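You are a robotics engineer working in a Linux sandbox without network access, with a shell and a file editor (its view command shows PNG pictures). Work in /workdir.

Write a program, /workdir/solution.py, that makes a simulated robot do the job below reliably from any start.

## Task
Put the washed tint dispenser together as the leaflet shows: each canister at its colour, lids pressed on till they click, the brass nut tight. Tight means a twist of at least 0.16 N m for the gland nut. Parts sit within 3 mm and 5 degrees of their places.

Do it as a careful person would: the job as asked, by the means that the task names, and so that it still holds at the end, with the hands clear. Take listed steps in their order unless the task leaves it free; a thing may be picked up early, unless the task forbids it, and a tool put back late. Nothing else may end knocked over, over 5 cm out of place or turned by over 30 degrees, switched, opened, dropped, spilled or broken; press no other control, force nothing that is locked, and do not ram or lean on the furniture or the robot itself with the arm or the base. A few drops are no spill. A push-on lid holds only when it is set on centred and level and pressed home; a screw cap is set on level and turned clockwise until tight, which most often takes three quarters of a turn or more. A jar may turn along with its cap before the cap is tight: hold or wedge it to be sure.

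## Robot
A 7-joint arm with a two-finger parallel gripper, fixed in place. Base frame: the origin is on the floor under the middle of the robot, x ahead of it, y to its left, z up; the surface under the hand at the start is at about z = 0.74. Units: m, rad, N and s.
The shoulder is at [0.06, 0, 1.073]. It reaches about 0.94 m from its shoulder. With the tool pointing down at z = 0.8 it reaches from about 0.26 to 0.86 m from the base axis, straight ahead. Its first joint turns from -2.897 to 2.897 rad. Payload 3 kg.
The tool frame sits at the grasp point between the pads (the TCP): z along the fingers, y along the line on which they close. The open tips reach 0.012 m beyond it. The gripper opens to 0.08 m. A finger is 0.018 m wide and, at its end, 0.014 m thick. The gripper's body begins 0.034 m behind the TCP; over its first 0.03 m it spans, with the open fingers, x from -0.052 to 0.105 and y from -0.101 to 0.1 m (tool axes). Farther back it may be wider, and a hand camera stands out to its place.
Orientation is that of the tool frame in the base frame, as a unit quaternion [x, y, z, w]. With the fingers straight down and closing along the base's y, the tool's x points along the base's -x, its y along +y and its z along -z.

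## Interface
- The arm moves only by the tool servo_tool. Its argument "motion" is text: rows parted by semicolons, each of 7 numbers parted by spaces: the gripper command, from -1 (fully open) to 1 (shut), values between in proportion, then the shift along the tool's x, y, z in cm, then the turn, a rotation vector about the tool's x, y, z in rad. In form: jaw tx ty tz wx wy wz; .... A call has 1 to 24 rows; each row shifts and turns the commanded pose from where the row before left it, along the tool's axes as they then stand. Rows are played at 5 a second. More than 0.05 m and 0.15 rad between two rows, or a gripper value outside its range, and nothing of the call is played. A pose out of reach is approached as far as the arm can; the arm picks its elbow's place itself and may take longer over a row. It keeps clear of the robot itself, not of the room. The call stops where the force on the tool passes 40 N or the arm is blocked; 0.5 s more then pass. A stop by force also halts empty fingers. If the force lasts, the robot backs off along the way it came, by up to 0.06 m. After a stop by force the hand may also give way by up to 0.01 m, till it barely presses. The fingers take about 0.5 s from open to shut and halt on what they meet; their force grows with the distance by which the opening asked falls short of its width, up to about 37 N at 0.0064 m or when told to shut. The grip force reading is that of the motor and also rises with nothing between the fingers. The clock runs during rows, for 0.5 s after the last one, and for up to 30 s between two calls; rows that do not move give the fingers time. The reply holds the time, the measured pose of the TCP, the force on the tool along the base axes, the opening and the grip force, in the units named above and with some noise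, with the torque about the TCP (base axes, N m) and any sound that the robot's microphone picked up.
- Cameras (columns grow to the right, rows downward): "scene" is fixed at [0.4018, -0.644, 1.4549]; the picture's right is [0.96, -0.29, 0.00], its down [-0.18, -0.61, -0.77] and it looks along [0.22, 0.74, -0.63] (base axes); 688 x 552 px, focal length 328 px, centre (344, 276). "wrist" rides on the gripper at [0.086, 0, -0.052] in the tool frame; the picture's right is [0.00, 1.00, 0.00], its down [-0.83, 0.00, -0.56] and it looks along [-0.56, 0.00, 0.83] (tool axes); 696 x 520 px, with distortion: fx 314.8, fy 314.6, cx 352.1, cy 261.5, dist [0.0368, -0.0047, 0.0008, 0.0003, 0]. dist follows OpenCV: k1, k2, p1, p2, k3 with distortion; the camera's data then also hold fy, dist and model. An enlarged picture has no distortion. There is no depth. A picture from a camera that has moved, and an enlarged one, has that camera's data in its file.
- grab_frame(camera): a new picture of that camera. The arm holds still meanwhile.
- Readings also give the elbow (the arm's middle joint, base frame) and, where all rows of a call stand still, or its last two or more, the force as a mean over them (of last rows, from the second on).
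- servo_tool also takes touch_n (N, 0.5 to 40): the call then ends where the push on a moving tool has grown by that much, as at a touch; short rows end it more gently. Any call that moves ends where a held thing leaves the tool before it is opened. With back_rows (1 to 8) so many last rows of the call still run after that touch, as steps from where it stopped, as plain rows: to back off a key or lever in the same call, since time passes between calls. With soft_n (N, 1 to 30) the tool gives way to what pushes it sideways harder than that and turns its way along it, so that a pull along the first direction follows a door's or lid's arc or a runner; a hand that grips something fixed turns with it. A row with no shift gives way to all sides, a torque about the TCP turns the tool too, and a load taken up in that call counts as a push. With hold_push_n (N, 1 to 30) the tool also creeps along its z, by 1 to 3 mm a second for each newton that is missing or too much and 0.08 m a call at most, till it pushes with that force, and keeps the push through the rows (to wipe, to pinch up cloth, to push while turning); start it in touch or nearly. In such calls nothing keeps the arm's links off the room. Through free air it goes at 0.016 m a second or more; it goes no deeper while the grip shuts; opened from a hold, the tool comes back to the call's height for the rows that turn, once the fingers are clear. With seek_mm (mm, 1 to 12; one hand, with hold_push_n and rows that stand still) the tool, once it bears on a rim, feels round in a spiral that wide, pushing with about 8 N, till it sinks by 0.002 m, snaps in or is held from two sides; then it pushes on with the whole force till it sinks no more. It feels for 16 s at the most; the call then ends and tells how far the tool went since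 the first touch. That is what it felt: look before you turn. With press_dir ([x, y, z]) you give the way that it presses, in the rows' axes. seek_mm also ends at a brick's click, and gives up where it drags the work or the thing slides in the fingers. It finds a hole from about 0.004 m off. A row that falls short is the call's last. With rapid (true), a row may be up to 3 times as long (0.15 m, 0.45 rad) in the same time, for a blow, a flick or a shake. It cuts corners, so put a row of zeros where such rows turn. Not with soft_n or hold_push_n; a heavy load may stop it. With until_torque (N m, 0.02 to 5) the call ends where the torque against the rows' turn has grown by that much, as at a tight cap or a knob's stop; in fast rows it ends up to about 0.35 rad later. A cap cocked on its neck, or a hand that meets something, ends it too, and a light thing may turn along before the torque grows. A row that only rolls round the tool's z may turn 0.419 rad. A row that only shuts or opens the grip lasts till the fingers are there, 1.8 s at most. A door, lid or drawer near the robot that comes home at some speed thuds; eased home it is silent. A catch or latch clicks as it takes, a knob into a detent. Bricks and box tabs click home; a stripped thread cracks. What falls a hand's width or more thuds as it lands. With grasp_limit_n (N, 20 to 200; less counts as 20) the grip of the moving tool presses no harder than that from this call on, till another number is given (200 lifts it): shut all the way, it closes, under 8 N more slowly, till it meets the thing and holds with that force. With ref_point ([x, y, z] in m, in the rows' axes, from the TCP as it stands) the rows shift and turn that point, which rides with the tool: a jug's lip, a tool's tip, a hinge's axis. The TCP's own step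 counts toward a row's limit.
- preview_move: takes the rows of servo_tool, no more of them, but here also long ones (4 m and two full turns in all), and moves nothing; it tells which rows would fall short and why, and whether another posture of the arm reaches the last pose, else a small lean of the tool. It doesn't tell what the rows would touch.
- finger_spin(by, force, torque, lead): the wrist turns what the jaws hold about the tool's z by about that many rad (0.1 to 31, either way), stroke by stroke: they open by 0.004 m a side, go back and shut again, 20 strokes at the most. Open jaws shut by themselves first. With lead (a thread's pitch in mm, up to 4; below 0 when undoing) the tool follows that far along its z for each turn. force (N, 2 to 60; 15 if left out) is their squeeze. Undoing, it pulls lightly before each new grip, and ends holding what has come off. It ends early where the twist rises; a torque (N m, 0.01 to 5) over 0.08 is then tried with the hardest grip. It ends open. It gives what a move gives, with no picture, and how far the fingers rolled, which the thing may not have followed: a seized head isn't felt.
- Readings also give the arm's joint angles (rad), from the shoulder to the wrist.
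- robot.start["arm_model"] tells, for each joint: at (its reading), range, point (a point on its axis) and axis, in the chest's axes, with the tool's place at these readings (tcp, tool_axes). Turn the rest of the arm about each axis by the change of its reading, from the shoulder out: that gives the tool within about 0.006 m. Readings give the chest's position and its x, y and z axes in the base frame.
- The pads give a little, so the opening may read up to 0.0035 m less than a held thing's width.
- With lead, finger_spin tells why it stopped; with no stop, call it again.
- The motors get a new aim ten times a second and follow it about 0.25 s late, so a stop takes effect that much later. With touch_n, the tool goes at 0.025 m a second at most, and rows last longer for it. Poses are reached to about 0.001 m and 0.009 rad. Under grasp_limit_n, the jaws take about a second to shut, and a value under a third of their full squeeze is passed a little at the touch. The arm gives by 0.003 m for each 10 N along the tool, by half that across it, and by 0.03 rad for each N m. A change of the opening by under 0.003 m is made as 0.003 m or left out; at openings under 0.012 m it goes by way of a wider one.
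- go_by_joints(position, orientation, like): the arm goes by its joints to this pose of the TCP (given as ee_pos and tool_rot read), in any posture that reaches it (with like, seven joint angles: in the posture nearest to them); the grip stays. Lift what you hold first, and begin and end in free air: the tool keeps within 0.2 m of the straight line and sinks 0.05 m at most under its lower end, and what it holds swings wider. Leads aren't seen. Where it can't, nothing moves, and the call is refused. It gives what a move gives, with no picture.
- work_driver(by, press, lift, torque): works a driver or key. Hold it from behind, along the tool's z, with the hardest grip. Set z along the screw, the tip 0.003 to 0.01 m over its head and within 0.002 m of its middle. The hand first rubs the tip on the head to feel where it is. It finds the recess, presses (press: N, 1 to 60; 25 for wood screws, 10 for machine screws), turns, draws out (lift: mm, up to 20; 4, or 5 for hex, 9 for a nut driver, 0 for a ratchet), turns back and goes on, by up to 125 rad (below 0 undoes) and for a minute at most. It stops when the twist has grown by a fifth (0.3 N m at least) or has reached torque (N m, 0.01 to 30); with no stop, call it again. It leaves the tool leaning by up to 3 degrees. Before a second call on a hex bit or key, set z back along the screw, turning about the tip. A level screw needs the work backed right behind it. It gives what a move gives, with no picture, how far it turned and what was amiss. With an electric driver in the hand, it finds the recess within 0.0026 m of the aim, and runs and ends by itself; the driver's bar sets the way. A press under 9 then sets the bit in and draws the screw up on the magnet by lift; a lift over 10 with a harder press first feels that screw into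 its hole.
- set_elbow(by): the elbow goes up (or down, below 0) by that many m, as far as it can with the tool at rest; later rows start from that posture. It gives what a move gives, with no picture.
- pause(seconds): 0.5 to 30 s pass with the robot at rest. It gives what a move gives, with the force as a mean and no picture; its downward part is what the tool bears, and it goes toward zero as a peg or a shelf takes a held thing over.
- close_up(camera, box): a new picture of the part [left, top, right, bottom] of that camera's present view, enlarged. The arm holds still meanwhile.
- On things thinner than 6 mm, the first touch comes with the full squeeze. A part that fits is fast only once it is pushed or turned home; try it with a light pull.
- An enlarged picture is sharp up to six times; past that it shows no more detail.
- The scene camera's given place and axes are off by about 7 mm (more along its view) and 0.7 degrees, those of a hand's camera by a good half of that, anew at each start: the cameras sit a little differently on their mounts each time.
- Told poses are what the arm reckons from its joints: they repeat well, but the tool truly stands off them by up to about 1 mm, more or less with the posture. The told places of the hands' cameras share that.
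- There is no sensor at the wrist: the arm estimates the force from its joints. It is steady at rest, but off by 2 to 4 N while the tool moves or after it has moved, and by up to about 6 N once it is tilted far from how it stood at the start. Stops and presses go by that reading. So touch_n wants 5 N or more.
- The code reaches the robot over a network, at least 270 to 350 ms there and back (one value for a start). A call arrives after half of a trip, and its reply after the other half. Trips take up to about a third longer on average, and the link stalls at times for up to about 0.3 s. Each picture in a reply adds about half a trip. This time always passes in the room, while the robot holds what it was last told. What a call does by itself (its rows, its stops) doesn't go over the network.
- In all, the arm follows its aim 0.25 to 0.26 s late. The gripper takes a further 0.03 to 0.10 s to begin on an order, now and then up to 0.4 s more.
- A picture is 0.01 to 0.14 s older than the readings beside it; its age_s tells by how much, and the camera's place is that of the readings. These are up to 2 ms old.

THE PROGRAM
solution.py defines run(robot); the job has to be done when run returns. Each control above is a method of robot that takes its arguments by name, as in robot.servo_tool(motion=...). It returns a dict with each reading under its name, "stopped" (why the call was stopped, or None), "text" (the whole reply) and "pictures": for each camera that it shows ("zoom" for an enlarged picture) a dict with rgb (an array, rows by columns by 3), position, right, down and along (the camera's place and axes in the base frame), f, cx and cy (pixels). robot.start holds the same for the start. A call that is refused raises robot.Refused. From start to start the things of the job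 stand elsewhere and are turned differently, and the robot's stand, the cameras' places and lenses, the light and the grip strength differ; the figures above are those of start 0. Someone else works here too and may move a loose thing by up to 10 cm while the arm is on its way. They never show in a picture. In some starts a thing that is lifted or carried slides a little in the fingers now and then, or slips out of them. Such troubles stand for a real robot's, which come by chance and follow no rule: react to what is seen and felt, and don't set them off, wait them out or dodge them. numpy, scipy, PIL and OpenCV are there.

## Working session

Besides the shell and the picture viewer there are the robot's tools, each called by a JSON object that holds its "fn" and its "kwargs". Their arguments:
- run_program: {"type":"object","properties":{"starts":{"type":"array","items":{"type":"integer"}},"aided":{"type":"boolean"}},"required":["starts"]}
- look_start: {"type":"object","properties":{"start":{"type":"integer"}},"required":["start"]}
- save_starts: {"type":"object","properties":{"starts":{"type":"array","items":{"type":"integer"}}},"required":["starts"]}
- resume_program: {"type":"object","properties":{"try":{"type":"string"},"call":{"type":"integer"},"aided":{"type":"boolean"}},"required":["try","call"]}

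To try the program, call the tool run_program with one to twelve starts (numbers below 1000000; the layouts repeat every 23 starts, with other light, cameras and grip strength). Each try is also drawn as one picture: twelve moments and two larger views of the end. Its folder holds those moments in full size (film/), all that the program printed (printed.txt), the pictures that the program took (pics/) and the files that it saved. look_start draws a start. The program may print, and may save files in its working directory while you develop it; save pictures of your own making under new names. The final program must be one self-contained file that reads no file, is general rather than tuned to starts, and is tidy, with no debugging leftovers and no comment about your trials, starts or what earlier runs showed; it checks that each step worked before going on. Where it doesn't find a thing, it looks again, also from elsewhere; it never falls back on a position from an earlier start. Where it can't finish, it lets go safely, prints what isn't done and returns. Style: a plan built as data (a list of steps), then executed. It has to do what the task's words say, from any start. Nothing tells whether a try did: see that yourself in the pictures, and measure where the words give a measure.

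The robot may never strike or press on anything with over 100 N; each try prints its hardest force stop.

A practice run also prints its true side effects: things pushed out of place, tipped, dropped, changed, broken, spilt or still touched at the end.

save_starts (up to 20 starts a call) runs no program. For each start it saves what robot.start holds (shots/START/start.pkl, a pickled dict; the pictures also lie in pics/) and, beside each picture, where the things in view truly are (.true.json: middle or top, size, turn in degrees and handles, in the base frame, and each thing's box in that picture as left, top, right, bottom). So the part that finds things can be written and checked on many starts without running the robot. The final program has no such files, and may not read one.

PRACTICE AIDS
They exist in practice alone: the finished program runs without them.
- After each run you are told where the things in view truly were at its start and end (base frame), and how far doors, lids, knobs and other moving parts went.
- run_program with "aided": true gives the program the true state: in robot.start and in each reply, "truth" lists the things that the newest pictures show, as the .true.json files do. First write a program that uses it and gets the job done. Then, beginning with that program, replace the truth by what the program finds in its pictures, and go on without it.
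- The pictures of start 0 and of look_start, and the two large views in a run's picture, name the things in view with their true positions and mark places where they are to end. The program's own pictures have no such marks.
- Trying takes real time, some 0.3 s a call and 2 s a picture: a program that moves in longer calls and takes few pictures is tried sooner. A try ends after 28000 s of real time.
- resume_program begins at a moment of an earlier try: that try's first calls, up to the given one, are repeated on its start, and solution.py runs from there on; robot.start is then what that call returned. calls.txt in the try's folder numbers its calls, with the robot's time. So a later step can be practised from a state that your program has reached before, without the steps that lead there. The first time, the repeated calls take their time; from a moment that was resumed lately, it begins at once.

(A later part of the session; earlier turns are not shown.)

```bash
cd /workdir; ls -la . src dev runs; cat src/a_base.py
```

```text
.:
total 48
drwxr-xr-x  8 agent agent  4096 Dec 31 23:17 .
drwxr-xr-x 22 root  root   4096 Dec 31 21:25 ..
drwxr-xr-x  2 agent agent  4096 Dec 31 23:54 dev
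drwxr-xr-x  2 agent agent  4096 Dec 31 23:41 pics
drwxr-xr-x 31 agent agent  4096 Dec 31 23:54 runs
drwxr-xr-x 25 agent agent  4096 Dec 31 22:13 shots
-rw-r--r--  1 agent agent 12314 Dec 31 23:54 solution.py
drwxr-xr-x  2 agent agent  4096 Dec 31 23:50 src
drwxr-xr-x  3 agent agent  4096 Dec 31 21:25 start0

dev:
total 6872
drwxr-xr-x 2 agent agent    4096 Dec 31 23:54 .
drwxr-xr-x 8 agent agent    4096 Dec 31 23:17 ..
-rw-r--r-- 1 agent agent    2210 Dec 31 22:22 ba.py
-rw-r--r-- 1 agent agent    1242 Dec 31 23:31 cal.pkl
-rw-r--r-- 1 agent agent 1000168 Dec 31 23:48 cloud10.pkl
-rw-r--r-- 1 agent agent 1000168 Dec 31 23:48 cloud13.pkl
-rw-r--r-- 1 agent agent 1000168 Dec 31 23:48 cloud16.pkl
-rw-r--r-- 1 agent agent 1000168 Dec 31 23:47 cloud2.pkl
-rw-r--r-- 1 agent agent 1000168 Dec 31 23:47 cloud3.pkl
-rw-r--r-- 1 agent agent 1000168 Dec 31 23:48 cloud6.pkl
-rw-r--r-- 1 agent agent     830 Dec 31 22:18 e1.py
-rw-r--r-- 1 agent agent    1084 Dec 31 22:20 e2.py
-rw-r--r-- 1 agent agent    1781 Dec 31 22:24 e3.py
-rw-r--r-- 1 agent agent    1554 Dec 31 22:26 e4.py
-rw-r--r-- 1 agent agent    1087 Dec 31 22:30 e5.py
-rw-r--r-- 1 agent agent     448 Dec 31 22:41 e6.py
-rw-r--r-- 1 agent agent     555 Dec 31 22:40 e7.py
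-rw-r--r-- 1 agent agent     472 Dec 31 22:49 e8.py
-rw-r--r-- 1 agent agent    4249 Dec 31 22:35 lib0.py
-rw-r--r-- 1 agent agent     945 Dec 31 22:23 m1.py
-rw-r--r-- 1 agent agent    3215 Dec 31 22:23 m2.py
-rw-r--r-- 1 agent agent    2305 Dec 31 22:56 m3.py
-rw-r--r-- 1 agent agent     611 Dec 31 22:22 mont.py
-rw-r--r-- 1 agent agent    1177 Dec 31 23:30 off.py
-rw-r--r-- 1 agent agent  881115 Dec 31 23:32 rows.pkl
-rw-r--r-- 1 agent agent    1117 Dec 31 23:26 s1.py
-rw-r--r-- 1 agent agent     799 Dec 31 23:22 s2.py
-rw-r--r-- 1 agent agent    1036 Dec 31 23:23 s3.py
-rw-r--r-- 1 agent agent    1052 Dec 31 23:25 s4.py
-rw-r--r-- 1 agent agent    1605 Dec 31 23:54 s5.py
-rw-r--r-- 1 agent agent    2369 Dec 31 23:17 t1.py
-rw-r--r-- 1 agent agent     521 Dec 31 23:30 t2.py
-rw-r--r-- 1 agent agent    1773 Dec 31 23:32 t3.py
-rw-r--r-- 1 agent agent     818 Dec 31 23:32 t3b.py
-rw-r--r-- 1 agent agent     972 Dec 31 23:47 t4.py
-rw-r--r-- 1 agent agent    3622 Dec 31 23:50 t5.py
-rw-r--r-- 1 agent agent     921 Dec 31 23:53 t6.py
-rw-r--r-- 1 agent agent    3013 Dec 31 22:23 vis0.py

runs:
total 124
drwxr-xr-x 31 agent agent 4096 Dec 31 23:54 .
drwxr-xr-x  8 agent agent 4096 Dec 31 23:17 ..
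drwxr-xr-x  3 agent agent 4096 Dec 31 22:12 002_start1
drwxr-xr-x  4 agent agent 4096 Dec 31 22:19 004_start1
drwxr-xr-x  4 agent agent 4096 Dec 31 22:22 005_start1
drwxr-xr-x  4 agent agent 4096 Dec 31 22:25 006_start1
drwxr-xr-x  4 agent agent 4096 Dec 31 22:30 007_start1
drwxr-xr-x  4 agent agent 4096 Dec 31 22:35 008_start1
drwxr-xr-x  4 agent agent 4096 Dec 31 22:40 009_start1
drwxr-xr-x  4 agent agent 4096 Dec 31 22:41 010_start1
drwxr-xr-x  4 agent agent 4096 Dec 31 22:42 011_start1
drwxr-xr-x  4 agent agent 4096 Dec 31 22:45 012_start1
drwxr-xr-x  4 agent agent 4096 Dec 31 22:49 013_start1
drwxr-xr-x  4 agent agent 4096 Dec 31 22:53 014_start1
drwxr-xr-x  4 agent agent 4096 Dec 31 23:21 015_start13
drwxr-xr-x  4 agent agent 4096 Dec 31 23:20 015_start8
drwxr-xr-x  4 agent agent 4096 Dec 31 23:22 016_start5
drwxr-xr-x  4 agent agent 4096 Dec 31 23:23 017_start5
drwxr-xr-x  4 agent agent 4096 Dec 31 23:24 018_start8
drwxr-xr-x  4 agent agent 4096 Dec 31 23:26 019_start8
drwxr-xr-x  4 agent agent 4096 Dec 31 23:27 020_start13
drwxr-xr-x  4 agent agent 4096 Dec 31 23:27 020_start8
drwxr-xr-x  4 agent agent 4096 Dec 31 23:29 021_start10
drwxr-xr-x  4 agent agent 4096 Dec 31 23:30 021_start15
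drwxr-xr-x  4 agent agent 4096 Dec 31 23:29 021_start16
drwxr-xr-x  4 agent agent 4096 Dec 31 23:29 021_start17
drwxr-xr-x  4 agent agent 4096 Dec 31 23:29 021_start2
drwxr-xr-x  4 agent agent 4096 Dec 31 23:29 021_start3
drwxr-xr-x  4 agent agent 4096 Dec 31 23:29 021_start5
drwxr-xr-x  4 agent agent 4096 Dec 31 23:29 021_start6
drwxr-xr-x  4 agent agent 4096 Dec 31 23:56 022_start20

src:
total 36
drwxr-xr-x 2 agent agent  4096 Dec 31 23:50 .
drwxr-xr-x 8 agent agent  4096 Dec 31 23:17 ..
-rw-r--r-- 1 agent agent 10709 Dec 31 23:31 a_base.py
-rw-r--r-- 1 agent agent  7548 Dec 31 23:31 b_fit.py
-rw-r--r-- 1 agent agent  2985 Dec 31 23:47 c_stereo.py
-rw-r--r-- 1 agent agent  4087 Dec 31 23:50 d_parts.py
"""Assembles the tint dispenser: canisters, paddles, lids, plunger and gland nut.

All lengths are in metres and all places in the base frame, unless a name says otherwise.
"""
from dataclasses import dataclass, field, replace

import cv2
import numpy as np
from scipy.optimize import least_squares
from scipy.spatial.transform import Rotation

UP = np.array([0.0, 0.0, 1.0])
TABLE = 0.741
TRAVEL = 1.02


class Trouble(Exception):
    """A step did not come out as it should."""


def heading(angle):
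    return np.array([np.cos(angle), np.sin(angle), 0.0])


def wrapped(angle):
    return (angle + np.pi) % (2 * np.pi) - np.pi


def at_height(point, z):
    return np.array([point[0], point[1], z])


def apart(a, b):
    """Horizontal distance."""
    return np.hypot(a[0] - b[0], a[1] - b[1])


# ---------------------------------------------------------------- the arm

SHOULDER = np.array([0.06, 0.0, 1.073])
YAW_RANGE = np.radians([-105, 195])
FULL_OPENING = 0.08


def attitude(yaw, tilt):
    """Tool axes for fingers that point down, leaning by tilt towards the heading yaw."""
    return Rotation.from_euler('ZY', [yaw, -tilt]).as_matrix() @ np.diag([-1.0, 1.0, -1.0])


def azimuth(point):
    return np.arctan2(point[1], point[0] - SHOULDER[0])


def in_reach(point, yaw, tilt):
    """Whether the wrist centre lies inside the arm's span, and the last joint inside its range."""
    along = attitude(yaw, tilt)[:, 2]
    flange = point - 0.207 * along - SHOULDER
    axial = flange @ along
    span = np.hypot(axial, np.linalg.norm(flange - axial * along) - 0.088)
    return 0.27 < span < 0.712 and np.hypot(*flange[:2]) > 0.29 and YAW_RANGE[0] < yaw - azimuth(point) < YAW_RANGE[1]


def drawn_in(point, yaw, tilt):
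    """The nearest place in reach, on the line from the shoulder's foot through the point."""
    way = heading(azimuth(point))
    for shift in sorted(np.arange(-0.5, 0.3, 0.004), key=abs):
        if in_reach(point + shift * way, yaw, tilt):
            return point + shift * way
    raise Trouble('a pose is out of reach')


class Arm:
    """Turns poses into rows, and keeps track of the commanded pose that the rows build on."""

    def __init__(self, robot):
        self.robot = robot
        self.opening = FULL_OPENING
        self.read(robot.start)
        self.aim_here()
        self.tilt = 0.0

    def read(self, reply):
        self.reply = reply
        self.place = np.array(reply['ee_pos'])
        self.axes = Rotation.from_quat(reply['tool_rot']).as_matrix()
        self.width = reply['gripper_width']
        return reply

    def aim_here(self):
        self.aim, self.aim_axes = self.place.copy(), self.axes.copy()
        middle = azimuth(self.place) + YAW_RANGE.mean()
        self.yaw = middle + wrapped(np.arctan2(-self.axes[0, 1], self.axes[1, 1]) - middle)

    def play(self, rows, **guards):
        jaw = 1 - 2 * self.opening / FULL_OPENING
        for first in range(0, len(rows), 24):
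            motion = '; '.join(' '.join(f'{v:.5f}' for v in (jaw, *row)) for row in rows[first:first + 24])
            self.read(self.robot.servo_tool(motion=motion, **guards))
            if self.reply['stopped']:
                break
        return self.reply

    def rows_to(self, point, yaw, tilt, step, turn=0.13):
        swing = abs(yaw - self.yaw) + abs(tilt - self.tilt)
        count = int(max(np.linalg.norm(point - self.aim) / step, swing / turn)) + 1
        rows, shift = [], (point - self.aim) / count
        for share in np.arange(1, count + 1) / count:
            axes = attitude(self.yaw + share * (yaw - self.yaw), self.tilt + share * (tilt - self.tilt))
            rows.append([*(100 * shift @ self.aim_axes), *Rotation.from_matrix(self.aim_axes.T @ axes).as_rotvec()])
            self.aim_axes = axes
        self.aim, self.yaw, self.tilt = np.array(point), yaw, tilt
        return rows

    def move(self, point, yaw=None, tilt=None, step=0.045, **guards):
        """A straight move. Returns whether it ran to its end."""
        yaw, tilt = self.yaw if yaw is None else yaw, self.tilt if tilt is None else tilt
        if self.play(self.rows_to(point, yaw, tilt, step), **guards)['stopped']:
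            self.aim_here()
            return False
        self.aim += 0.4 * (self.place - self.aim)
        lag = Rotation.from_matrix(self.aim_axes.T @ self.axes).as_rotvec()
        self.aim_axes = self.aim_axes @ Rotation.from_rotvec(0.4 * lag).as_matrix()
        return True

    def right_elbow(self):
        """Brings the elbow back over the line from shoulder to hand, for it wanders sideways on long moves."""
        joints = np.array(self.reply['joint angles'])
        if abs(joints[2]) < 0.35:
            return
        model, goal = self.robot.start['arm_model'], Rotation.from_matrix(self.aim_axes)

        def miss(angles):
            place, axes = np.array(model['tcp']), Rotation.from_matrix(np.transpose(model['tool_axes']))
            for angle, point, axis in zip((angles - model['at'])[::-1], model['point'][::-1], model['axis'][::-1]):
                turn = Rotation.from_rotvec(angle * np.array(axis))
                place, axes = point + turn.apply(place - point), turn * axes
            return np.r_[place + self.reply['chest position'] - self.aim, (axes * goal.inv()).as_rotvec(), angles[2]]

        seed = [azimuth(self.aim), joints[1], 0, joints[3], 0, joints[5], azimuth(self.aim) - self.yaw]
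        try:
            self.read(self.robot.go_by_joints(position=self.aim.tolist(), orientation=goal.as_quat().tolist(),
                                              like=least_squares(miss, seed).x.tolist()))
        except self.robot.Refused:
            self.read(self.robot.set_elbow(by=0.3))

    def travel(self, point, yaw, tilt):
        """A move through free air, in legs."""
        start, goal = np.r_[self.aim, self.yaw, self.tilt], np.r_[point, yaw, tilt]
        legs = int(max(abs(yaw - self.yaw) / 1.6, np.linalg.norm(point - self.aim) / 0.45)) + 1
        for leg in np.linspace(start, goal, legs + 1)[1:]:
            if not self.move(drawn_in(leg[:3], *leg[3:]), *leg[3:]):
                raise Trouble('the arm met something on its way')
            self.right_elbow()

    def grip(self, opening):
        self.opening = opening
        self.play([[0] * 6] * 2)
        return self.width


# ---------------------------------------------------------------- pictures

CAMERA_PLACE = np.array([0.086, 0.0, -0.052])
CAMERA_AXES = np.array([[0.0, -0.827, -0.5622], [1.0, 0.0, 0.0], [0.0, -0.5622, 0.827]])
CELL = 0.0015


class View:
    """A picture of the hand's camera, with the tool's pose and the jaws' width at that time."""

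    def __init__(self, picture, width, mount):
        self.image = cv2.GaussianBlur(np.sqrt(picture['rgb'].astype(np.float32) + 8), (0, 0), 0.8)
        left, _, right = np.linalg.svd(np.c_[picture['right'], picture['down'], picture['along']])
        self.told_axes, self.told_eye = left @ right, np.array(picture['position'])
        self.focal = np.array([picture['f'], picture.get('fy', picture['f'])])
        self.centre = np.array([picture['cx'], picture['cy']]) - 0.5
        self.size = np.array(self.image.shape[1::-1])
        self.distortion = picture.get('dist', [0] * 5)
        self.tool_axes = self.told_axes @ CAMERA_AXES.T
        self.tool = self.told_eye - self.tool_axes @ CAMERA_PLACE
        self.width = width
        self.remount(mount)

    def remount(self, mount):
        """Sets how the camera sits off its told pose: a shift and a turn in its own axes."""
        self.eye = self.told_eye + self.told_axes @ mount[:3]
        self.axes = self.told_axes @ Rotation.from_rotvec(mount[3:]).as_matrix()

    def project(self, points):
        local = (points - self.eye) @ self.axes
        depth = np.maximum(local[..., 2], 1e-3)
        x, y = np.clip(local[..., 0] / depth, -2, 2), np.clip(local[..., 1] / depth, -2, 2)
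        k1, k2, p1, p2, k3 = self.distortion
        rr = x * x + y * y
        gain = 1 + rr * (k1 + rr * (k2 + rr * k3))
        bent = [x * gain + 2 * p1 * x * y + p2 * (rr + 2 * x * x), y * gain + p1 * (rr + 2 * y * y) + 2 * p2 * x * y]
        return np.stack(bent, -1) * self.focal + self.centre

    def sample(self, pixels):
        pixels = pixels.astype(np.float32)
        return cv2.remap(self.image, pixels[..., 0], pixels[..., 1], cv2.INTER_LINEAR, borderMode=cv2.BORDER_REPLICATE)

    def inside(self, pixels):
        return ((pixels > 2) & (pixels < self.size - 3)).all(-1)


def grid(middle, half, z):
    steps = np.arange(-half, half, CELL)
    x, y = np.meshgrid(middle[0] + steps, middle[1] + steps, indexing='ij')
    return np.stack([x, y, np.full_like(x, z)], -1)


def ring_kernel(radius, width=0.7):
    half = int(radius / CELL + 3 * width) + 1
    x, y = np.mgrid[-half:half + 1, -half:half + 1]
    weight = np.exp(-0.5 * ((np.hypot(x, y) - radius / CELL) / width) ** 2)
    return weight / weight.sum(), np.exp(2j * np.arctan2(y, x))


def roundness(view, points, radii):
    """For each point of a level grid, how well edges trace circles of these radii round it (1 at best)."""
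    pixels = view.project(points)
    flat = view.sample(pixels)
    slope = (cv2.Scharr(flat, -1, 0, 1) + 1j * cv2.Scharr(flat, -1, 1, 0)) / 32
    grain = (slope ** 2).sum(2) / ((abs(slope) ** 2).sum(2) + 0.15 ** 2) * view.inside(pixels)
    score = 0
    for radius in radii:
        weight, direction = ring_kernel(radius)
        score = score + sum(cv2.filter2D(part(grain).copy(), -1, weight * part(direction)) for part in (np.real, np.imag))
    return score / len(radii), flat


HUES = {'red': (0.82, -0.41, -0.41), 'yellow': (0.49, 0.32, -0.81), 'blue': (-0.61, -0.16, 0.77)}
RING_ALONG = {'red': 0.075, 'yellow': 0.0, 'blue': -0.075}


def spot_dispenser(view, middle, half):
    """The best row of three coloured rings in a view: score (3 at best), middle ring's place, heading."""
    points = grid(middle, half, 0.8)
    score, flat = roundness(view, points, (0.0256, 0.030))
    tone = np.log(flat)
    contrast = cv2.filter2D(tone, -1, ring_kernel(0.028)[0]) - cv2.filter2D(tone, -1, ring_kernel(0.008, 3)[0])
    rings = {colour: cv2.dilate(score.clip(0, 1) * (contrast @ hue / 0.2).clip(0, 1), np.ones((3, 3)))
             for colour, hue in HUES.items()}
    found = []
    for angle in np.radians(np.arange(0, 360, 2)):
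        total = sum(np.roll(rings[colour], np.rint(-along / CELL * heading(angle)[:2]).astype(int), (0, 1))
                    for colour, along in RING_ALONG.items())
        cell = np.unravel_index(total.argmax(), total.shape)
        found.append((total[cell], points[cell], angle))
    return max(found, key=lambda entry: entry[0])
```

```bash
cd /workdir; cat src/b_fit.py src/c_stereo.py src/d_parts.py
```

```text
# ---------------------------------------------------------------- fitting round things to pictures

@dataclass(frozen=True)
class Shape:
    """A round thing on its foot: stacked drums (radius, bottom, top) and further circles (radius, height)."""
    drums: tuple
    circles: tuple = ()


def behind_drum(points, eye, radius, bottom, top):
    ray = eye - points
    ends = (np.array([[bottom + 2e-4], [top - 2e-4]]) - points[:, 2]) / (ray[:, 2] + 1e-9)
    enter, leave = ends.min(0).clip(0, 1), ends.max(0).clip(0, 1)
    nearest = (-(points * ray)[:, :2].sum(1) / (ray[:, :2] ** 2).sum(1)).clip(enter, leave)
    return (enter < leave) & (np.linalg.norm((points + nearest[:, None] * ray)[:, :2], axis=1) < radius - 1e-4)


def behind_fingers(view, points):
    eye, hidden = (view.eye - view.tool) @ view.tool_axes, False
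    ray = (points - view.tool) @ view.tool_axes - eye + 1e-9
    for side in (-1, 1):
        for half, thick, front, back in ((0.0105, 0.017, 0.014, -0.012), (0.013, 0.03, -0.008, -0.06)):
            box = np.array([[-half, side * (view.width / 2 - 0.001), back], [half, side * (view.width / 2 + thick), front]])
            ends = (box[:, None] - eye) / ray
            hidden = hidden | (ends.min(0).max(1) < np.minimum(ends.max(0).min(1), 1))
    return hidden


def outline(view, shape, foot, axes, others=()):
    """Points and tangents of the edges that a view should show of a shape, in the shape's own frame."""
    eye = (view.eye - foot) @ axes
    points, tangents = [], []
    for radius, z in {*shape.circles, *((radius, z) for radius, *ends in shape.drums for z in ends)}:
        turn = np.exp(2j * np.pi * np.linspace(0, 1, int(np.clip(3500 * radius, 16, 80)), endpoint=False))
        points.append(np.c_[radius * turn.real, radius * turn.imag, np.full(len(turn), z)])
        tangents.append(np.c_[-turn.imag, turn.real, np.zeros(len(turn))])
    for radius, bottom, top in shape.drums:
        heights = np.arange(bottom + 0.002, top - 0.001, 0.002)
        if np.hypot(*eye[:2]) > 1.5 * radius:
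            for side in (-1, 1):
                angle = np.arctan2(eye[1], eye[0]) + side * np.arccos(radius / np.hypot(*eye[:2]))
                points.append(radius * heading(angle) + np.outer(heights, UP))
                tangents.append(np.tile(UP, (len(heights), 1)))
    points, tangents = np.vstack(points), np.vstack(tangents)
    placed = foot + points @ axes.T
    shown = view.inside(view.project(placed)) & ~behind_fingers(view, placed)
    for other, other_foot, other_axes in ((shape, foot, axes), *others):
        for drum in other.drums:
            shown &= ~behind_drum((placed - other_foot) @ other_axes, (view.eye - other_foot) @ other_axes, *drum)
    return points[shown], tangents[shown]


def find_edges(view, points, tangents, reach):
    """The strongest edge across each outline point: its pixel, its normal in metres per pixel, its weight."""
    pixels = view.project(points)
    along = view.project(points + 1e-4 * tangents) - pixels
    along /= np.linalg.norm(along, axis=1, keepdims=True) + 1e-12
    across = along[:, ::-1] * [1, -1]
    scale = view.focal[0] / ((points - view.eye) @ view.axes[:, 2])
    span = max(1.5, round(2 * reach * np.median(scale)) / 2)
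    steps = np.arange(-span - 1, span + 1.1, 0.5)
    lines = pixels[:, None] + steps[:, None] * across[:, None]
    profile = sum(view.sample(lines + shift * along[:, None]) for shift in (-1.5, 0, 1.5)) / 3
    slope = np.linalg.norm(profile[:, 2:] - profile[:, :-2], axis=2)
    peaks = (slope[:, 1:-1] >= slope[:, 2:]) & (slope[:, 1:-1] >= slope[:, :-2])
    best = (slope[:, 1:-1] * peaks * np.exp(-(steps[2:-2] / span) ** 2)).argmax(1)
    before, peak, after = (slope[np.arange(len(best)), best + k] for k in range(3))
    offset = steps[best + 2] + (0.25 * (before - after) / np.minimum(before - 2 * peak + after, -1e-6)).clip(-0.5, 0.5)
    weight = ((peak - 0.08) / 0.3).clip(0, 1) * peaks.any(1)
    return pixels + offset[:, None] * across, across / scale[:, None], weight


def fit(views, model, guess, spread, reaches=(0.002, 0.001, 0.0006), others=()):
    """Adjusts the numbers of model(numbers, view) -> [(shape, foot, axes)] to the edges in the views.

    The spread tells how far each number may be from its guess. Also returns the share of the outline that was met.
    """
    guess, stiffness = np.array(guess, float), np.asarray(spread, float) ** -2.0
    numbers, share = guess.copy(), 0.0
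    for reach in reaches:
        seen = []
        for view in views:
            for index, (shape, foot, axes) in enumerate(model(numbers, view)):
                points, tangents = outline(view, shape, foot, axes, others)
                if len(points) > 8:
                    seen.append((view, index, points, *find_edges(view, foot + points @ axes.T, tangents @ axes.T, reach)))
        if not seen:
            return guess, 0.0

        def misses(trial):
            poses = {view: model(trial, view) for view in views}
            return np.concatenate([((view.project(poses[view][index][1] + points @ poses[view][index][2].T) - edge) * normal).sum(1)
                                   for view, index, points, edge, normal, _ in seen])

        weights = np.concatenate([entry[-1] for entry in seen])
        pixel = np.concatenate([np.linalg.norm(entry[-2], axis=1) for entry in seen])
        miss = misses(numbers)
        slopes = np.stack([(misses(numbers + step) - miss) / 1e-5 for step in 1e-5 * np.eye(len(numbers))], 1)
        for _ in range(5):
            trust = weights / (1 + (miss / np.maximum(reach / 4, pixel / 3)) ** 2) / (pixel ** 2 + 0.0004 ** 2)
            change = np.linalg.solve(slopes.T @ (trust[:, None] * slopes) + np.diag(stiffness),
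                                     slopes.T @ (trust * miss) + stiffness * (numbers - guess))
            numbers, miss = numbers - change, miss - slopes @ change
        share = np.mean(np.sqrt(weights) * (abs(miss) < np.maximum(0.0004, 0.6 * pixel)))
    return numbers, share


EYE = np.eye(3)
RING_HEIGHT = 0.0135
RING = Shape((), ((0.030, RING_HEIGHT), (0.0256, RING_HEIGHT), (0.005, 0.0)))
BARREL = Shape(((0.0135, 0.04, 0.07),), ((0.0097, 0.07),))
BARREL_ALONG = -0.150
DECK = 0.7855


def calibrate(views, centre, angle):
    """Finds the dispenser's place and heading together with the way the camera sits on the hand."""
    def model(numbers, view):
        view.remount(numbers[4:])
        row = [(RING, along) for along in RING_ALONG.values()] + [(BARREL, BARREL_ALONG)]
        return [(shape, numbers[:3] + along * heading(numbers[3]), EYE) for shape, along in row]

    def ring_pixels(view, middle, way):
        return view.project(middle + np.outer(list(RING_ALONG.values()), heading(way)))

    def misses(numbers):
        pulls = [(numbers - guess) / spread]
        for view, pixels in sightings:
            view.remount(numbers[4:])
            pulls.append((ring_pixels(view, numbers[:3] + RING_HEIGHT * UP, numbers[3]) - pixels).ravel() / 1.5)
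        return np.concatenate(pulls)

    guess = np.array([*centre[:2], DECK, angle, *np.zeros(6)])
    spread = np.array([0.02, 0.02, 0.0007, 0.05, 0.004, 0.004, 0.008, 0.01, 0.01, 0.01])
    spots = [(view, *spot_dispenser(view, centre, 0.16)) for view in views]
    sightings = [(view, ring_pixels(view, middle, way)) for view, score, middle, way in spots if score > 1.5]
    rough = least_squares(misses, guess, x_scale=spread, loss='soft_l1').x
    return fit(views, model, rough, spread, (0.002, 0.002, 0.0015, 0.001, 0.0006))


# ---------------------------------------------------------------- whatever else stands on the table

def fine_detail(view):
    """The view's fine contrast, evened out and free of distortion, with a fourth layer that tells where it is valid."""
    detail = view.image - cv2.GaussianBlur(view.image, (0, 0), 4)
    detail /= np.sqrt(cv2.GaussianBlur((detail ** 2).sum(2), (0, 0), 4) + 0.12 ** 2)[..., None]
    lens = np.array([[view.focal[0], 0, view.centre[0]], [0, view.focal[1], view.centre[1]], [0, 0, 1]])
    rays = np.dstack([*np.meshgrid(*map(np.arange, view.size)), np.ones(view.size[::-1])]) @ np.linalg.inv(lens).T
    far = view.eye + rays @ view.axes.T
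    pixels = view.project(far).astype(np.float32)
    valid = view.inside(pixels) & ~behind_fingers(view, far.reshape(-1, 3)).reshape(far.shape[:2]) & (far[..., 2] < view.eye[2] - 0.35)
    layers = np.dstack([cv2.remap(detail, pixels, None, cv2.INTER_LINEAR), np.ones_like(pixels[..., 0])])
    return layers * valid[..., None], lens @ view.axes.T


def relief(views, corner, cells, cell):
    """A height map by plane sweeping: places where the views' fine contrast agrees, and best so along their rays."""
    details = [fine_detail(view) for view in views]
    levels, agreement = np.arange(TABLE, 0.96, 0.003), []
    bests = [np.zeros(view.size[::-1] // 2, np.float32) for view in views]
    for z in levels:
        planes = [to_pixel @ np.c_[[0, cell, 0], [cell, 0, 0], at_height(corner, z) - view.eye]
                  for view, (_, to_pixel) in zip(views, details)]
        total, power = 0, 0
        for (layers, _), plane in zip(details, planes):
            flat = cv2.warpPerspective(layers, plane, (cells, cells), flags=cv2.INTER_LINEAR | cv2.WARP_INVERSE_MAP)
            total, power = total + flat, power + flat * flat
        count, power = total[..., 3], power[..., :3].sum(2)
        shared = cv2.blur((total[..., :3] ** 2).sum(2) - power, (5, 5))
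        agreement.append(shared / cv2.blur((np.maximum(count, 6) - 1) * (power + 0.5), (5, 5)))
        for best, plane in zip(bests, planes):
            np.maximum(best, cv2.warpPerspective(agreement[-1], np.diag([0.5, 0.5, 1]) @ plane, best.shape[::-1]), out=best)
    agreement = np.array(agreement)
    level, i, j = np.nonzero(agreement > 0.3)
    points, score = np.c_[corner[0] + cell * i, corner[1] + cell * j, levels[level]], agreement[level, i, j]
    wins, sights = 0, 0
    for view, (layers, to_pixel), best in zip(views, details, bests):
        rays = (points - view.eye) @ to_pixel.T
        column, row = (rays[:, :2] / np.maximum(rays[:, 2:], 1e-3)).clip(0, view.size - 1).astype(int).T
        valid = layers[row, column, 3]
        wins, sights = wins + valid * (score > WIN * best[row // 2, column // 2]), sights + valid
    heights = np.zeros((cells, cells), np.float32)
    sure = wins >= np.maximum(5, SHARE * sights)
    np.maximum.at(heights, (i[sure], j[sure]), points[sure, 2])
    return heights
WIN,SHARE=0.9,0.7


# ---------------------------------------------------------------- the parts

@dataclass(frozen=True)
class Kind:
    name: str
    shape: Shape
    grip: float     # height of the grasp point over the foot
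    width: float    # width at the grasp point
    mark: tuple     # a level face that shows from above: height over the table, radii, radius of its plain colour
    tint: tuple     # that face's red and blue against the table's, and how far off they may be
    stand: Shape = None

    @property
    def height(self):
        return max(z for *_, z in self.shape.drums + self.shape.circles)


CANISTER = Shape(((0.025, 0.0, 0.075),), ((0.022, 0.075),))
PADDLE = Shape(((0.021, 0.0, 0.003), (0.004, 0.046, 0.060), (0.0061, 0.060, 0.104)), ((0.0038, 0.108),))
LID = Shape(((0.0285, 0.0, 0.013),), ((0.0077, 0.013),))
PLUNGER = Shape(((0.009, 0.0, 0.014), (0.006, 0.014, 0.108)), ((0.004, 0.112),))
HOLDER = Shape(((0.024, 0.0, 0.030),), ((0.0106, 0.030),))
NUT = Shape(((0.0178, 0.0, 0.014),), ((0.007, 0.014),))
HOLDER_FLOOR = 0.005
CANISTER_MARK = (0.075, (0.025, 0.022), 0.0235)
KINDS = {kind.name: kind for kind in (
    Kind('red canister', CANISTER, 0.063, 0.050, CANISTER_MARK, (0.34, 0.05, 0.22)),
    Kind('yellow canister', CANISTER, 0.063, 0.050, CANISTER_MARK, (0.0, -0.42, 0.22)),
    Kind('blue canister', CANISTER, 0.063, 0.050, CANISTER_MARK, (-0.15, 0.36, 0.17)),
    Kind('paddle', PADDLE, 0.092, 0.0122, (0.003, (0.021,), 0.015), (-0.08, 0.12, 0.07)),
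    Kind('lid', LID, 0.0165, 0.057, (0.013, (0.0285, 0.0077), 0.018), (-0.09, 0.14, 0.07)),
    Kind('plunger', PLUNGER, 0.096, 0.012, (0.030, (0.024, 0.0106), 0.017), (0.0, -0.03, 0.07), HOLDER),
    Kind('nut', NUT, 0.017, 0.0355, (0.014, (0.0178, 0.007), 0.0125), (0.04, -0.38, 0.22)))}


@dataclass(eq=False)
class Part:
    kind: Kind
    foot: np.ndarray
    seat: str = None


# ---------------------------------------------------------------- room for the hand

MAP_CELL = 0.002
MAP_CELLS = 560
MARGINS = np.arange(9) * MAP_CELL


def box_skin(low, high, spacing=0.005):
    """Points on the faces of a box, but for the face that looks towards the wrist."""
    axes = [np.linspace(a, b, int(abs(b - a) / spacing) + 2) for a, b in zip(low, high)]
    points = np.stack(np.meshgrid(*axes), -1).reshape(-1, 3)
    return points[(points[:, :2] == low[:2]).any(1) | (points == high).any(1)]


def hand_points(opening):
    """The hand's skin in the tool frame."""
    boxes = [((-0.032, -0.104, -0.04), (0.032, 0.104, -0.034)), ((0.03, -0.021, -0.075), (0.105, 0.021, -0.034)),
             ((-0.052, -0.03, -0.06), (-0.03, 0.03, -0.034))]
    for side in (-1, 1):
        boxes += [((-0.009, side * opening / 2, 0.0), (0.009, side * (opening / 2 + 0.015), 0.012)),
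                  ((-0.0105, side * opening / 2, -0.02), (0.0105, side * (opening / 2 + 0.020), -0.008)),
                  ((-0.0105, side * opening / 2, -0.03), (0.0105, side * (opening / 2 + 0.027), -0.02))]
    rim = [0.033 * np.sign(x) * np.eye(3)[0] + [0, y, z] for x in (-1, 1) for y in np.linspace(-0.1, 0.1, 30) for z in (-0.06, -0.09)]
    wrist = [radius * heading(angle) - back * UP for radius, back in ((0.05, 0.12), (0.06, 0.17), (0.09, 0.25))
             for angle in np.arange(0, 2 * np.pi, 0.2)]
    return np.vstack([*(box_skin(*box) for box in boxes), rim, wrist])


class Room:
    """The heights round one spot, for telling how much room the hand has there."""

    def __init__(self, heights, corner, spot):
        first = (np.rint((spot[:2] - corner) / MAP_CELL).astype(int) - 110).clip(0, MAP_CELLS - 220)
        window = heights[first[0]:first[0] + 220, first[1]:first[1] + 220]
        self.corner = corner + first * MAP_CELL
        self.grown = np.dstack([cv2.dilate(window, cv2.getStructuringElement(cv2.MORPH_ELLIPSE, (2 * k + 1,) * 2))
                                for k in range(len(MARGINS))])

    def gaps(self, points):
        i, j = np.rint((points[:, :2] - self.corner) / MAP_CELL).astype(int).clip(0, 219).T
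        return np.hypot(MARGINS, (points[:, 2:] - self.grown[i, j]).clip(0)).min(1)
```

```bash
cd /workdir; cat dev/off.py dev/s1.py dev/t2.py dev/t3b.py dev/t5.py dev/mont.py
```

```text
import glob, json, sys, time, os
sys.path.insert(0,'/workdir/dev')
from mont import mont
np.set_printoptions(precision=4, suppress=True, linewidth=170)
def load(path):
    pic=json.load(open(path[:-4]+'.json')); pic['rgb']=cv2.imread(path)[:,:,::-1].copy(); return pic
def views_of(run,mount=np.zeros(6),width=0.08):
    out=[]
    for f in sorted(glob.glob(run+'/pics/*_wrist.png')):
        pic=load(f); v=View(pic,width,mount); v.rgb=pic['rgb']; v.name=os.path.basename(f); out.append(v)
    return out
def truth_of(s):
    out={}
    for c in ('scene','wrist'):
        for t in json.load(open(f'/workdir/shots/{s%23}/pics/000_{c}.true.json'))['things']: out[(t['name'],tuple(t['centre']))]=t
    return list(out.values())
def draw(v,pieces,im=None,others=(),k=1):
    im=cv2.resize(v.rgb,None,fx=k,fy=k,interpolation=cv2.INTER_CUBIC) if im is None else im
    for shape,foot,axes in pieces:
        P,T=outline(v,shape,foot,axes,others)
        for u in v.project(foot+P@axes.T): cv2.circle(im,tuple(np.int32(np.round(((u+0.5)*k-0.5)*16))),14,(0,255,0),-1,cv2.LINE_AA,4)
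    return im
RUNS={int(r.split('start')[1]):r for r in sorted(glob.glob('/workdir/runs/02[01]_*'))}
def run(robot):
    arm=Arm(robot); mount=np.zeros(6)
    def st(): print('%.2f/%.3f'%(arm.reply['joint angles'][2],np.linalg.norm(arm.place-arm.aim)),end=' ')
    def look(): return View(robot.grab_frame(camera='wrist')['pictures']['wrist'],arm.width,mount)
    sc,o,ang=spot_dispenser(View(robot.start['pictures']['wrist'],arm.width,mount))
    yaw=azimuth(o); arm.travel(at_height(o-0.1*heading(yaw),1.05),yaw,0)
    sc,o,ang=spot_dispenser(look()); print(sc,o,ang); np.save('base.npy',np.r_[o,ang])
    u,w=heading(ang),heading(ang+np.pi/2)
    mid=o-0.04*u
    for turn,tilt,z in ((-1.2,0,0.96),(0,0.35,0.97),(0,-0.35,0.97),(1.2,0,0.96)):
        yaw=azimuth(mid)+turn; R=attitude(yaw,tilt); ax=R@CAMERA_AXES[:,2]
        eye=(R@CAMERA_PLACE); d=(z+eye[2]-0.8)/-ax[2]
        p=at_height(mid,0.8)-d*ax-eye
        arm.travel(p,yaw,tilt); look(); st()
    for a,f in [(a,0.0) for a in np.linspace(0.34,-0.29,8)]+[(a,0.2) for a in (-0.25,-0.08,0.08,0.25)]:
        t=at_height(o+a*u+f*w,1.07); az=azimuth(t); yaw=az+wrapped(ang-np.pi/2-az)/2
        p=t-0.12*heading(yaw)
        arm.travel(p,yaw,0); look(); st()
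import pickle
CAL={}
for s,r in sorted(RUNS.items()):
    V=views_of(r); b=np.load(r+'/base.npy'); t=time.time()
    x,sh=calibrate(V[1:6],b[:3],b[3]); t=time.time()-t
    x2,sh2=calibrate(V[1:],b[:3],b[3])
    print(s,x[:4],x[4:]*1000,round(sh,2),round(t,1)); print('  ',x2[:4],x2[4:]*1000,round(sh2,2))
    CAL[s]=x2
pickle.dump(CAL,open('dev/cal.pkl','wb'))
mont([draw(v,[(RING,x2[:3]+a*heading(x2[3]),EYE) for a in (0.075,0,-0.075)]+[(BARREL,x2[:3]-0.15*heading(x2[3]),EYE)]) for v in V[1:7]],'pics/c.png',3,640,480)
import pickle,numpy as np
np.set_printoptions(precision=2, suppress=True, linewidth=170)
rows=pickle.load(open('dev/rows.pkl','rb'))
for nm in sorted({r[3] for r in rows}-{''}):
    R=[r for r in rows if r[3]==nm]; q=[0,5,50,95,100]
    col=np.array([r[6] for r in R])
    print(nm,len(R),'sc',np.percentile([r[4] for r in R],q),'sh',np.percentile([r[5] for r in R],q),'err',np.percentile([r[7]*1000 for r in R],q))
    print('     lum',np.percentile(col.mean(1),q),'r-g',np.percentile(col[:,0]-col[:,1],q),'b-g',np.percentile(col[:,2]-col[:,1],q))
for k in ('canister','paddle','lid','nut','plunger'):
    R=sorted([r for r in rows if r[2]==k and not r[3]],key=lambda r:-r[5]); print(k,len(R))
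    for r in R[:7]: print('   ',r[0],r[1],'%.2f %.2f'%r[4:6],np.array([r[6].mean(),r[6][0]-r[6][1],r[6][2]-r[6][1]]),r[8])
import pickle
TABLE=0.74
def disp(s):
    st=pickle.load(open(f'shots/{s}/start.pkl','rb')); v=View(st['pictures']['wrist'],0.08,np.zeros(6))
    sc,o,a=spot_dispenser(v,(0.6,0.15),0.55); a=np.round(a/(np.pi/4))*np.pi/4
    # snap to the table's grid
    if abs(a-np.pi/2)<0.1: o=np.array([0.7147+np.round((o[0]-0.71)/0.1)*0.1,-0.1635+np.round((o[1]+0.1635)/0.05)*0.05,0])
    elif abs(a)<0.1: o=np.array([0.5865,-0.0155,0])
    else:
        u,w=heading(a),heading(a+np.pi/2); r=np.array([0.656,0.4956,0]); d=at_height(o,0)-r; o=r+u*np.round(d@u/0.05)*0.05+w*np.round((d@w-0.004)/0.05)*0.05
    return o,a
YAWS=np.radians(np.arange(-100,195,7.5)); TILTS=np.arange(-0.7,0.71,0.1)
for s in range(23):
    o,a=disp(s); u,w=heading(a),heading(a+np.pi/2); corner=o[:2]-MAP_CELL*MAP_CELLS/2
    px=lambda p:tuple(np.int32(np.rint((np.array(p[:2])-corner)/MAP_CELL*16))[::-1])
    def disc(H,p,r,z): 
        m=np.zeros(H.shape,np.uint8); cv2.circle(m,px(p),int(r/MAP_CELL*16),1,-1,8,4); H[m>0]=np.maximum(H[m>0],z)
    H0=np.zeros((MAP_CELLS,)*2,np.float32)
    cv2.fillPoly(H0,[np.array([px(o+x*u+y*w) for x,y in ((0.108,0.04),(0.108,-0.04),(-0.182,-0.04),(-0.182,0.04))])],0.785,8,4)
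    for k in (-1,0,1): disc(H0,o+0.075*k*u,0.03,0.799)
    for y in np.arange(0,0.066,0.003): disc(H0,o-0.15*u+y*w,0.005,0.82)
    disc(H0,o-0.15*u,0.0135,0.855)
    for k in range(4): disc(H0,o+0.3685*u+(0.06*k-0.005)*w,0.008,0.877 if k<2 else 0.822)
    T=truth_of(s); parts=[]
    for t in T:
        nm={'red tint canister':'red canister','yellow tint canister':'yellow canister','blue tint canister':'blue canister','stirring paddle':'paddle','canister lid':'lid','pump plunger':'plunger','gland nut':'nut'}.get(t['name'])
        if nm: parts.append(Part(KINDS[nm],np.array([*t['centre'][:2],t['foot_top_z'][0]])))
    parts.sort(key=lambda p:list(KINDS).index(p.kind.name)); out=[]; cnt={}
    def room(skip,spot):
        H=H0.copy()
        for p in parts:
            if p is not skip and apart(p.foot,spot)>0.01:
                for r,b,t in p.kind.shape.drums: disc(H,p.foot,r,p.foot[2]+(t if t<0.1 else p.kind.height))
                if p.kind.name=='paddle': disc(H,p.foot,0.019,p.foot[2]+0.046)
                if p.kind.stand and not p.seat: disc(H,p.foot,0.024,0.77)
        m=np.zeros(H.shape,np.uint8); cv2.circle(m,px(spot),int(0.015/MAP_CELL*16),1,-1,8,4); H[m>0]=0
        return Room(H,corner,spot)
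    def table(R,tcp,op,carry):
        P=hand_points(op); G=np.full((len(TILTS),len(YAWS)),-1.0)
        for i,t in enumerate(TILTS):
            for j,y in enumerate(YAWS+azimuth(tcp)):
                if in_reach(tcp,y,t) and in_reach(at_height(tcp,carry),y,t):
                    Q=tcp+P@attitude(y,t).T
                    if Q[:,2].min()>TABLE+0.001: G[i,j]=R.gaps(Q).min()
        return G
    for p in parts:
        k=p.kind; n=k.name.split()[-1]; cnt[n]=cnt.get(n,-1)+1
        seat=o+u*({'red':0.075,'yellow':0,'blue':-0.075}[k.name.split()[0]] if n=='canister' else -0.15 if n in('nut','plunger') else 0.075-0.075*cnt[n])
        seat[2]={'canister':0.785,'paddle':0.79,'lid':0.852,'plunger':0.785,'nut':0.851}[n]; carry=max(0.95,0.915+k.grip)
        A=table(room(p,p.foot),p.foot+k.grip*UP,k.width+0.014,carry); B=table(room(p,seat),seat+k.grip*UP,k.width+0.008,carry)
        g=np.minimum(A.max(1),B.max(1)); i=np.argmax(np.minimum(g,0.006)-0.002*abs(TILTS))
        if g[i]<0.006 or abs(TILTS[i])>0.01: out.append('%s t%.1f %.0f/%.0f'%(k.name,TILTS[i],A[i].max()*1000,B[i].max()*1000))
        p.foot=seat; p.seat='x'
    print(s,len(parts),'d %.3f'%apart(o-0.15*u,SHOULDER),'; '.join(out),flush=True)
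import cv2, numpy as np
def mont(ims, name, cols=4, w=520, h=390, labels=None):
    out=[]
    for i,im in enumerate(ims):
        s=min(w/im.shape[1],h/im.shape[0]); im=cv2.resize(im,None,fx=s,fy=s,interpolation=cv2.INTER_AREA if s<1 else cv2.INTER_CUBIC)
        t=np.zeros((h,w,3),np.uint8); t[:min(h,im.shape[0]),:min(w,im.shape[1])]=im[:h,:w]
        cv2.putText(t,str(labels[i] if labels else i),(4,18),0,0.6,(255,255,0),2); out.append(t)
    while len(out)%cols: out.append(np.zeros((h,w,3),np.uint8))
    cv2.imwrite(name,np.vstack([np.hstack(out[i:i+cols]) for i in range(0,len(out),cols)])[:,:,::-1])
```

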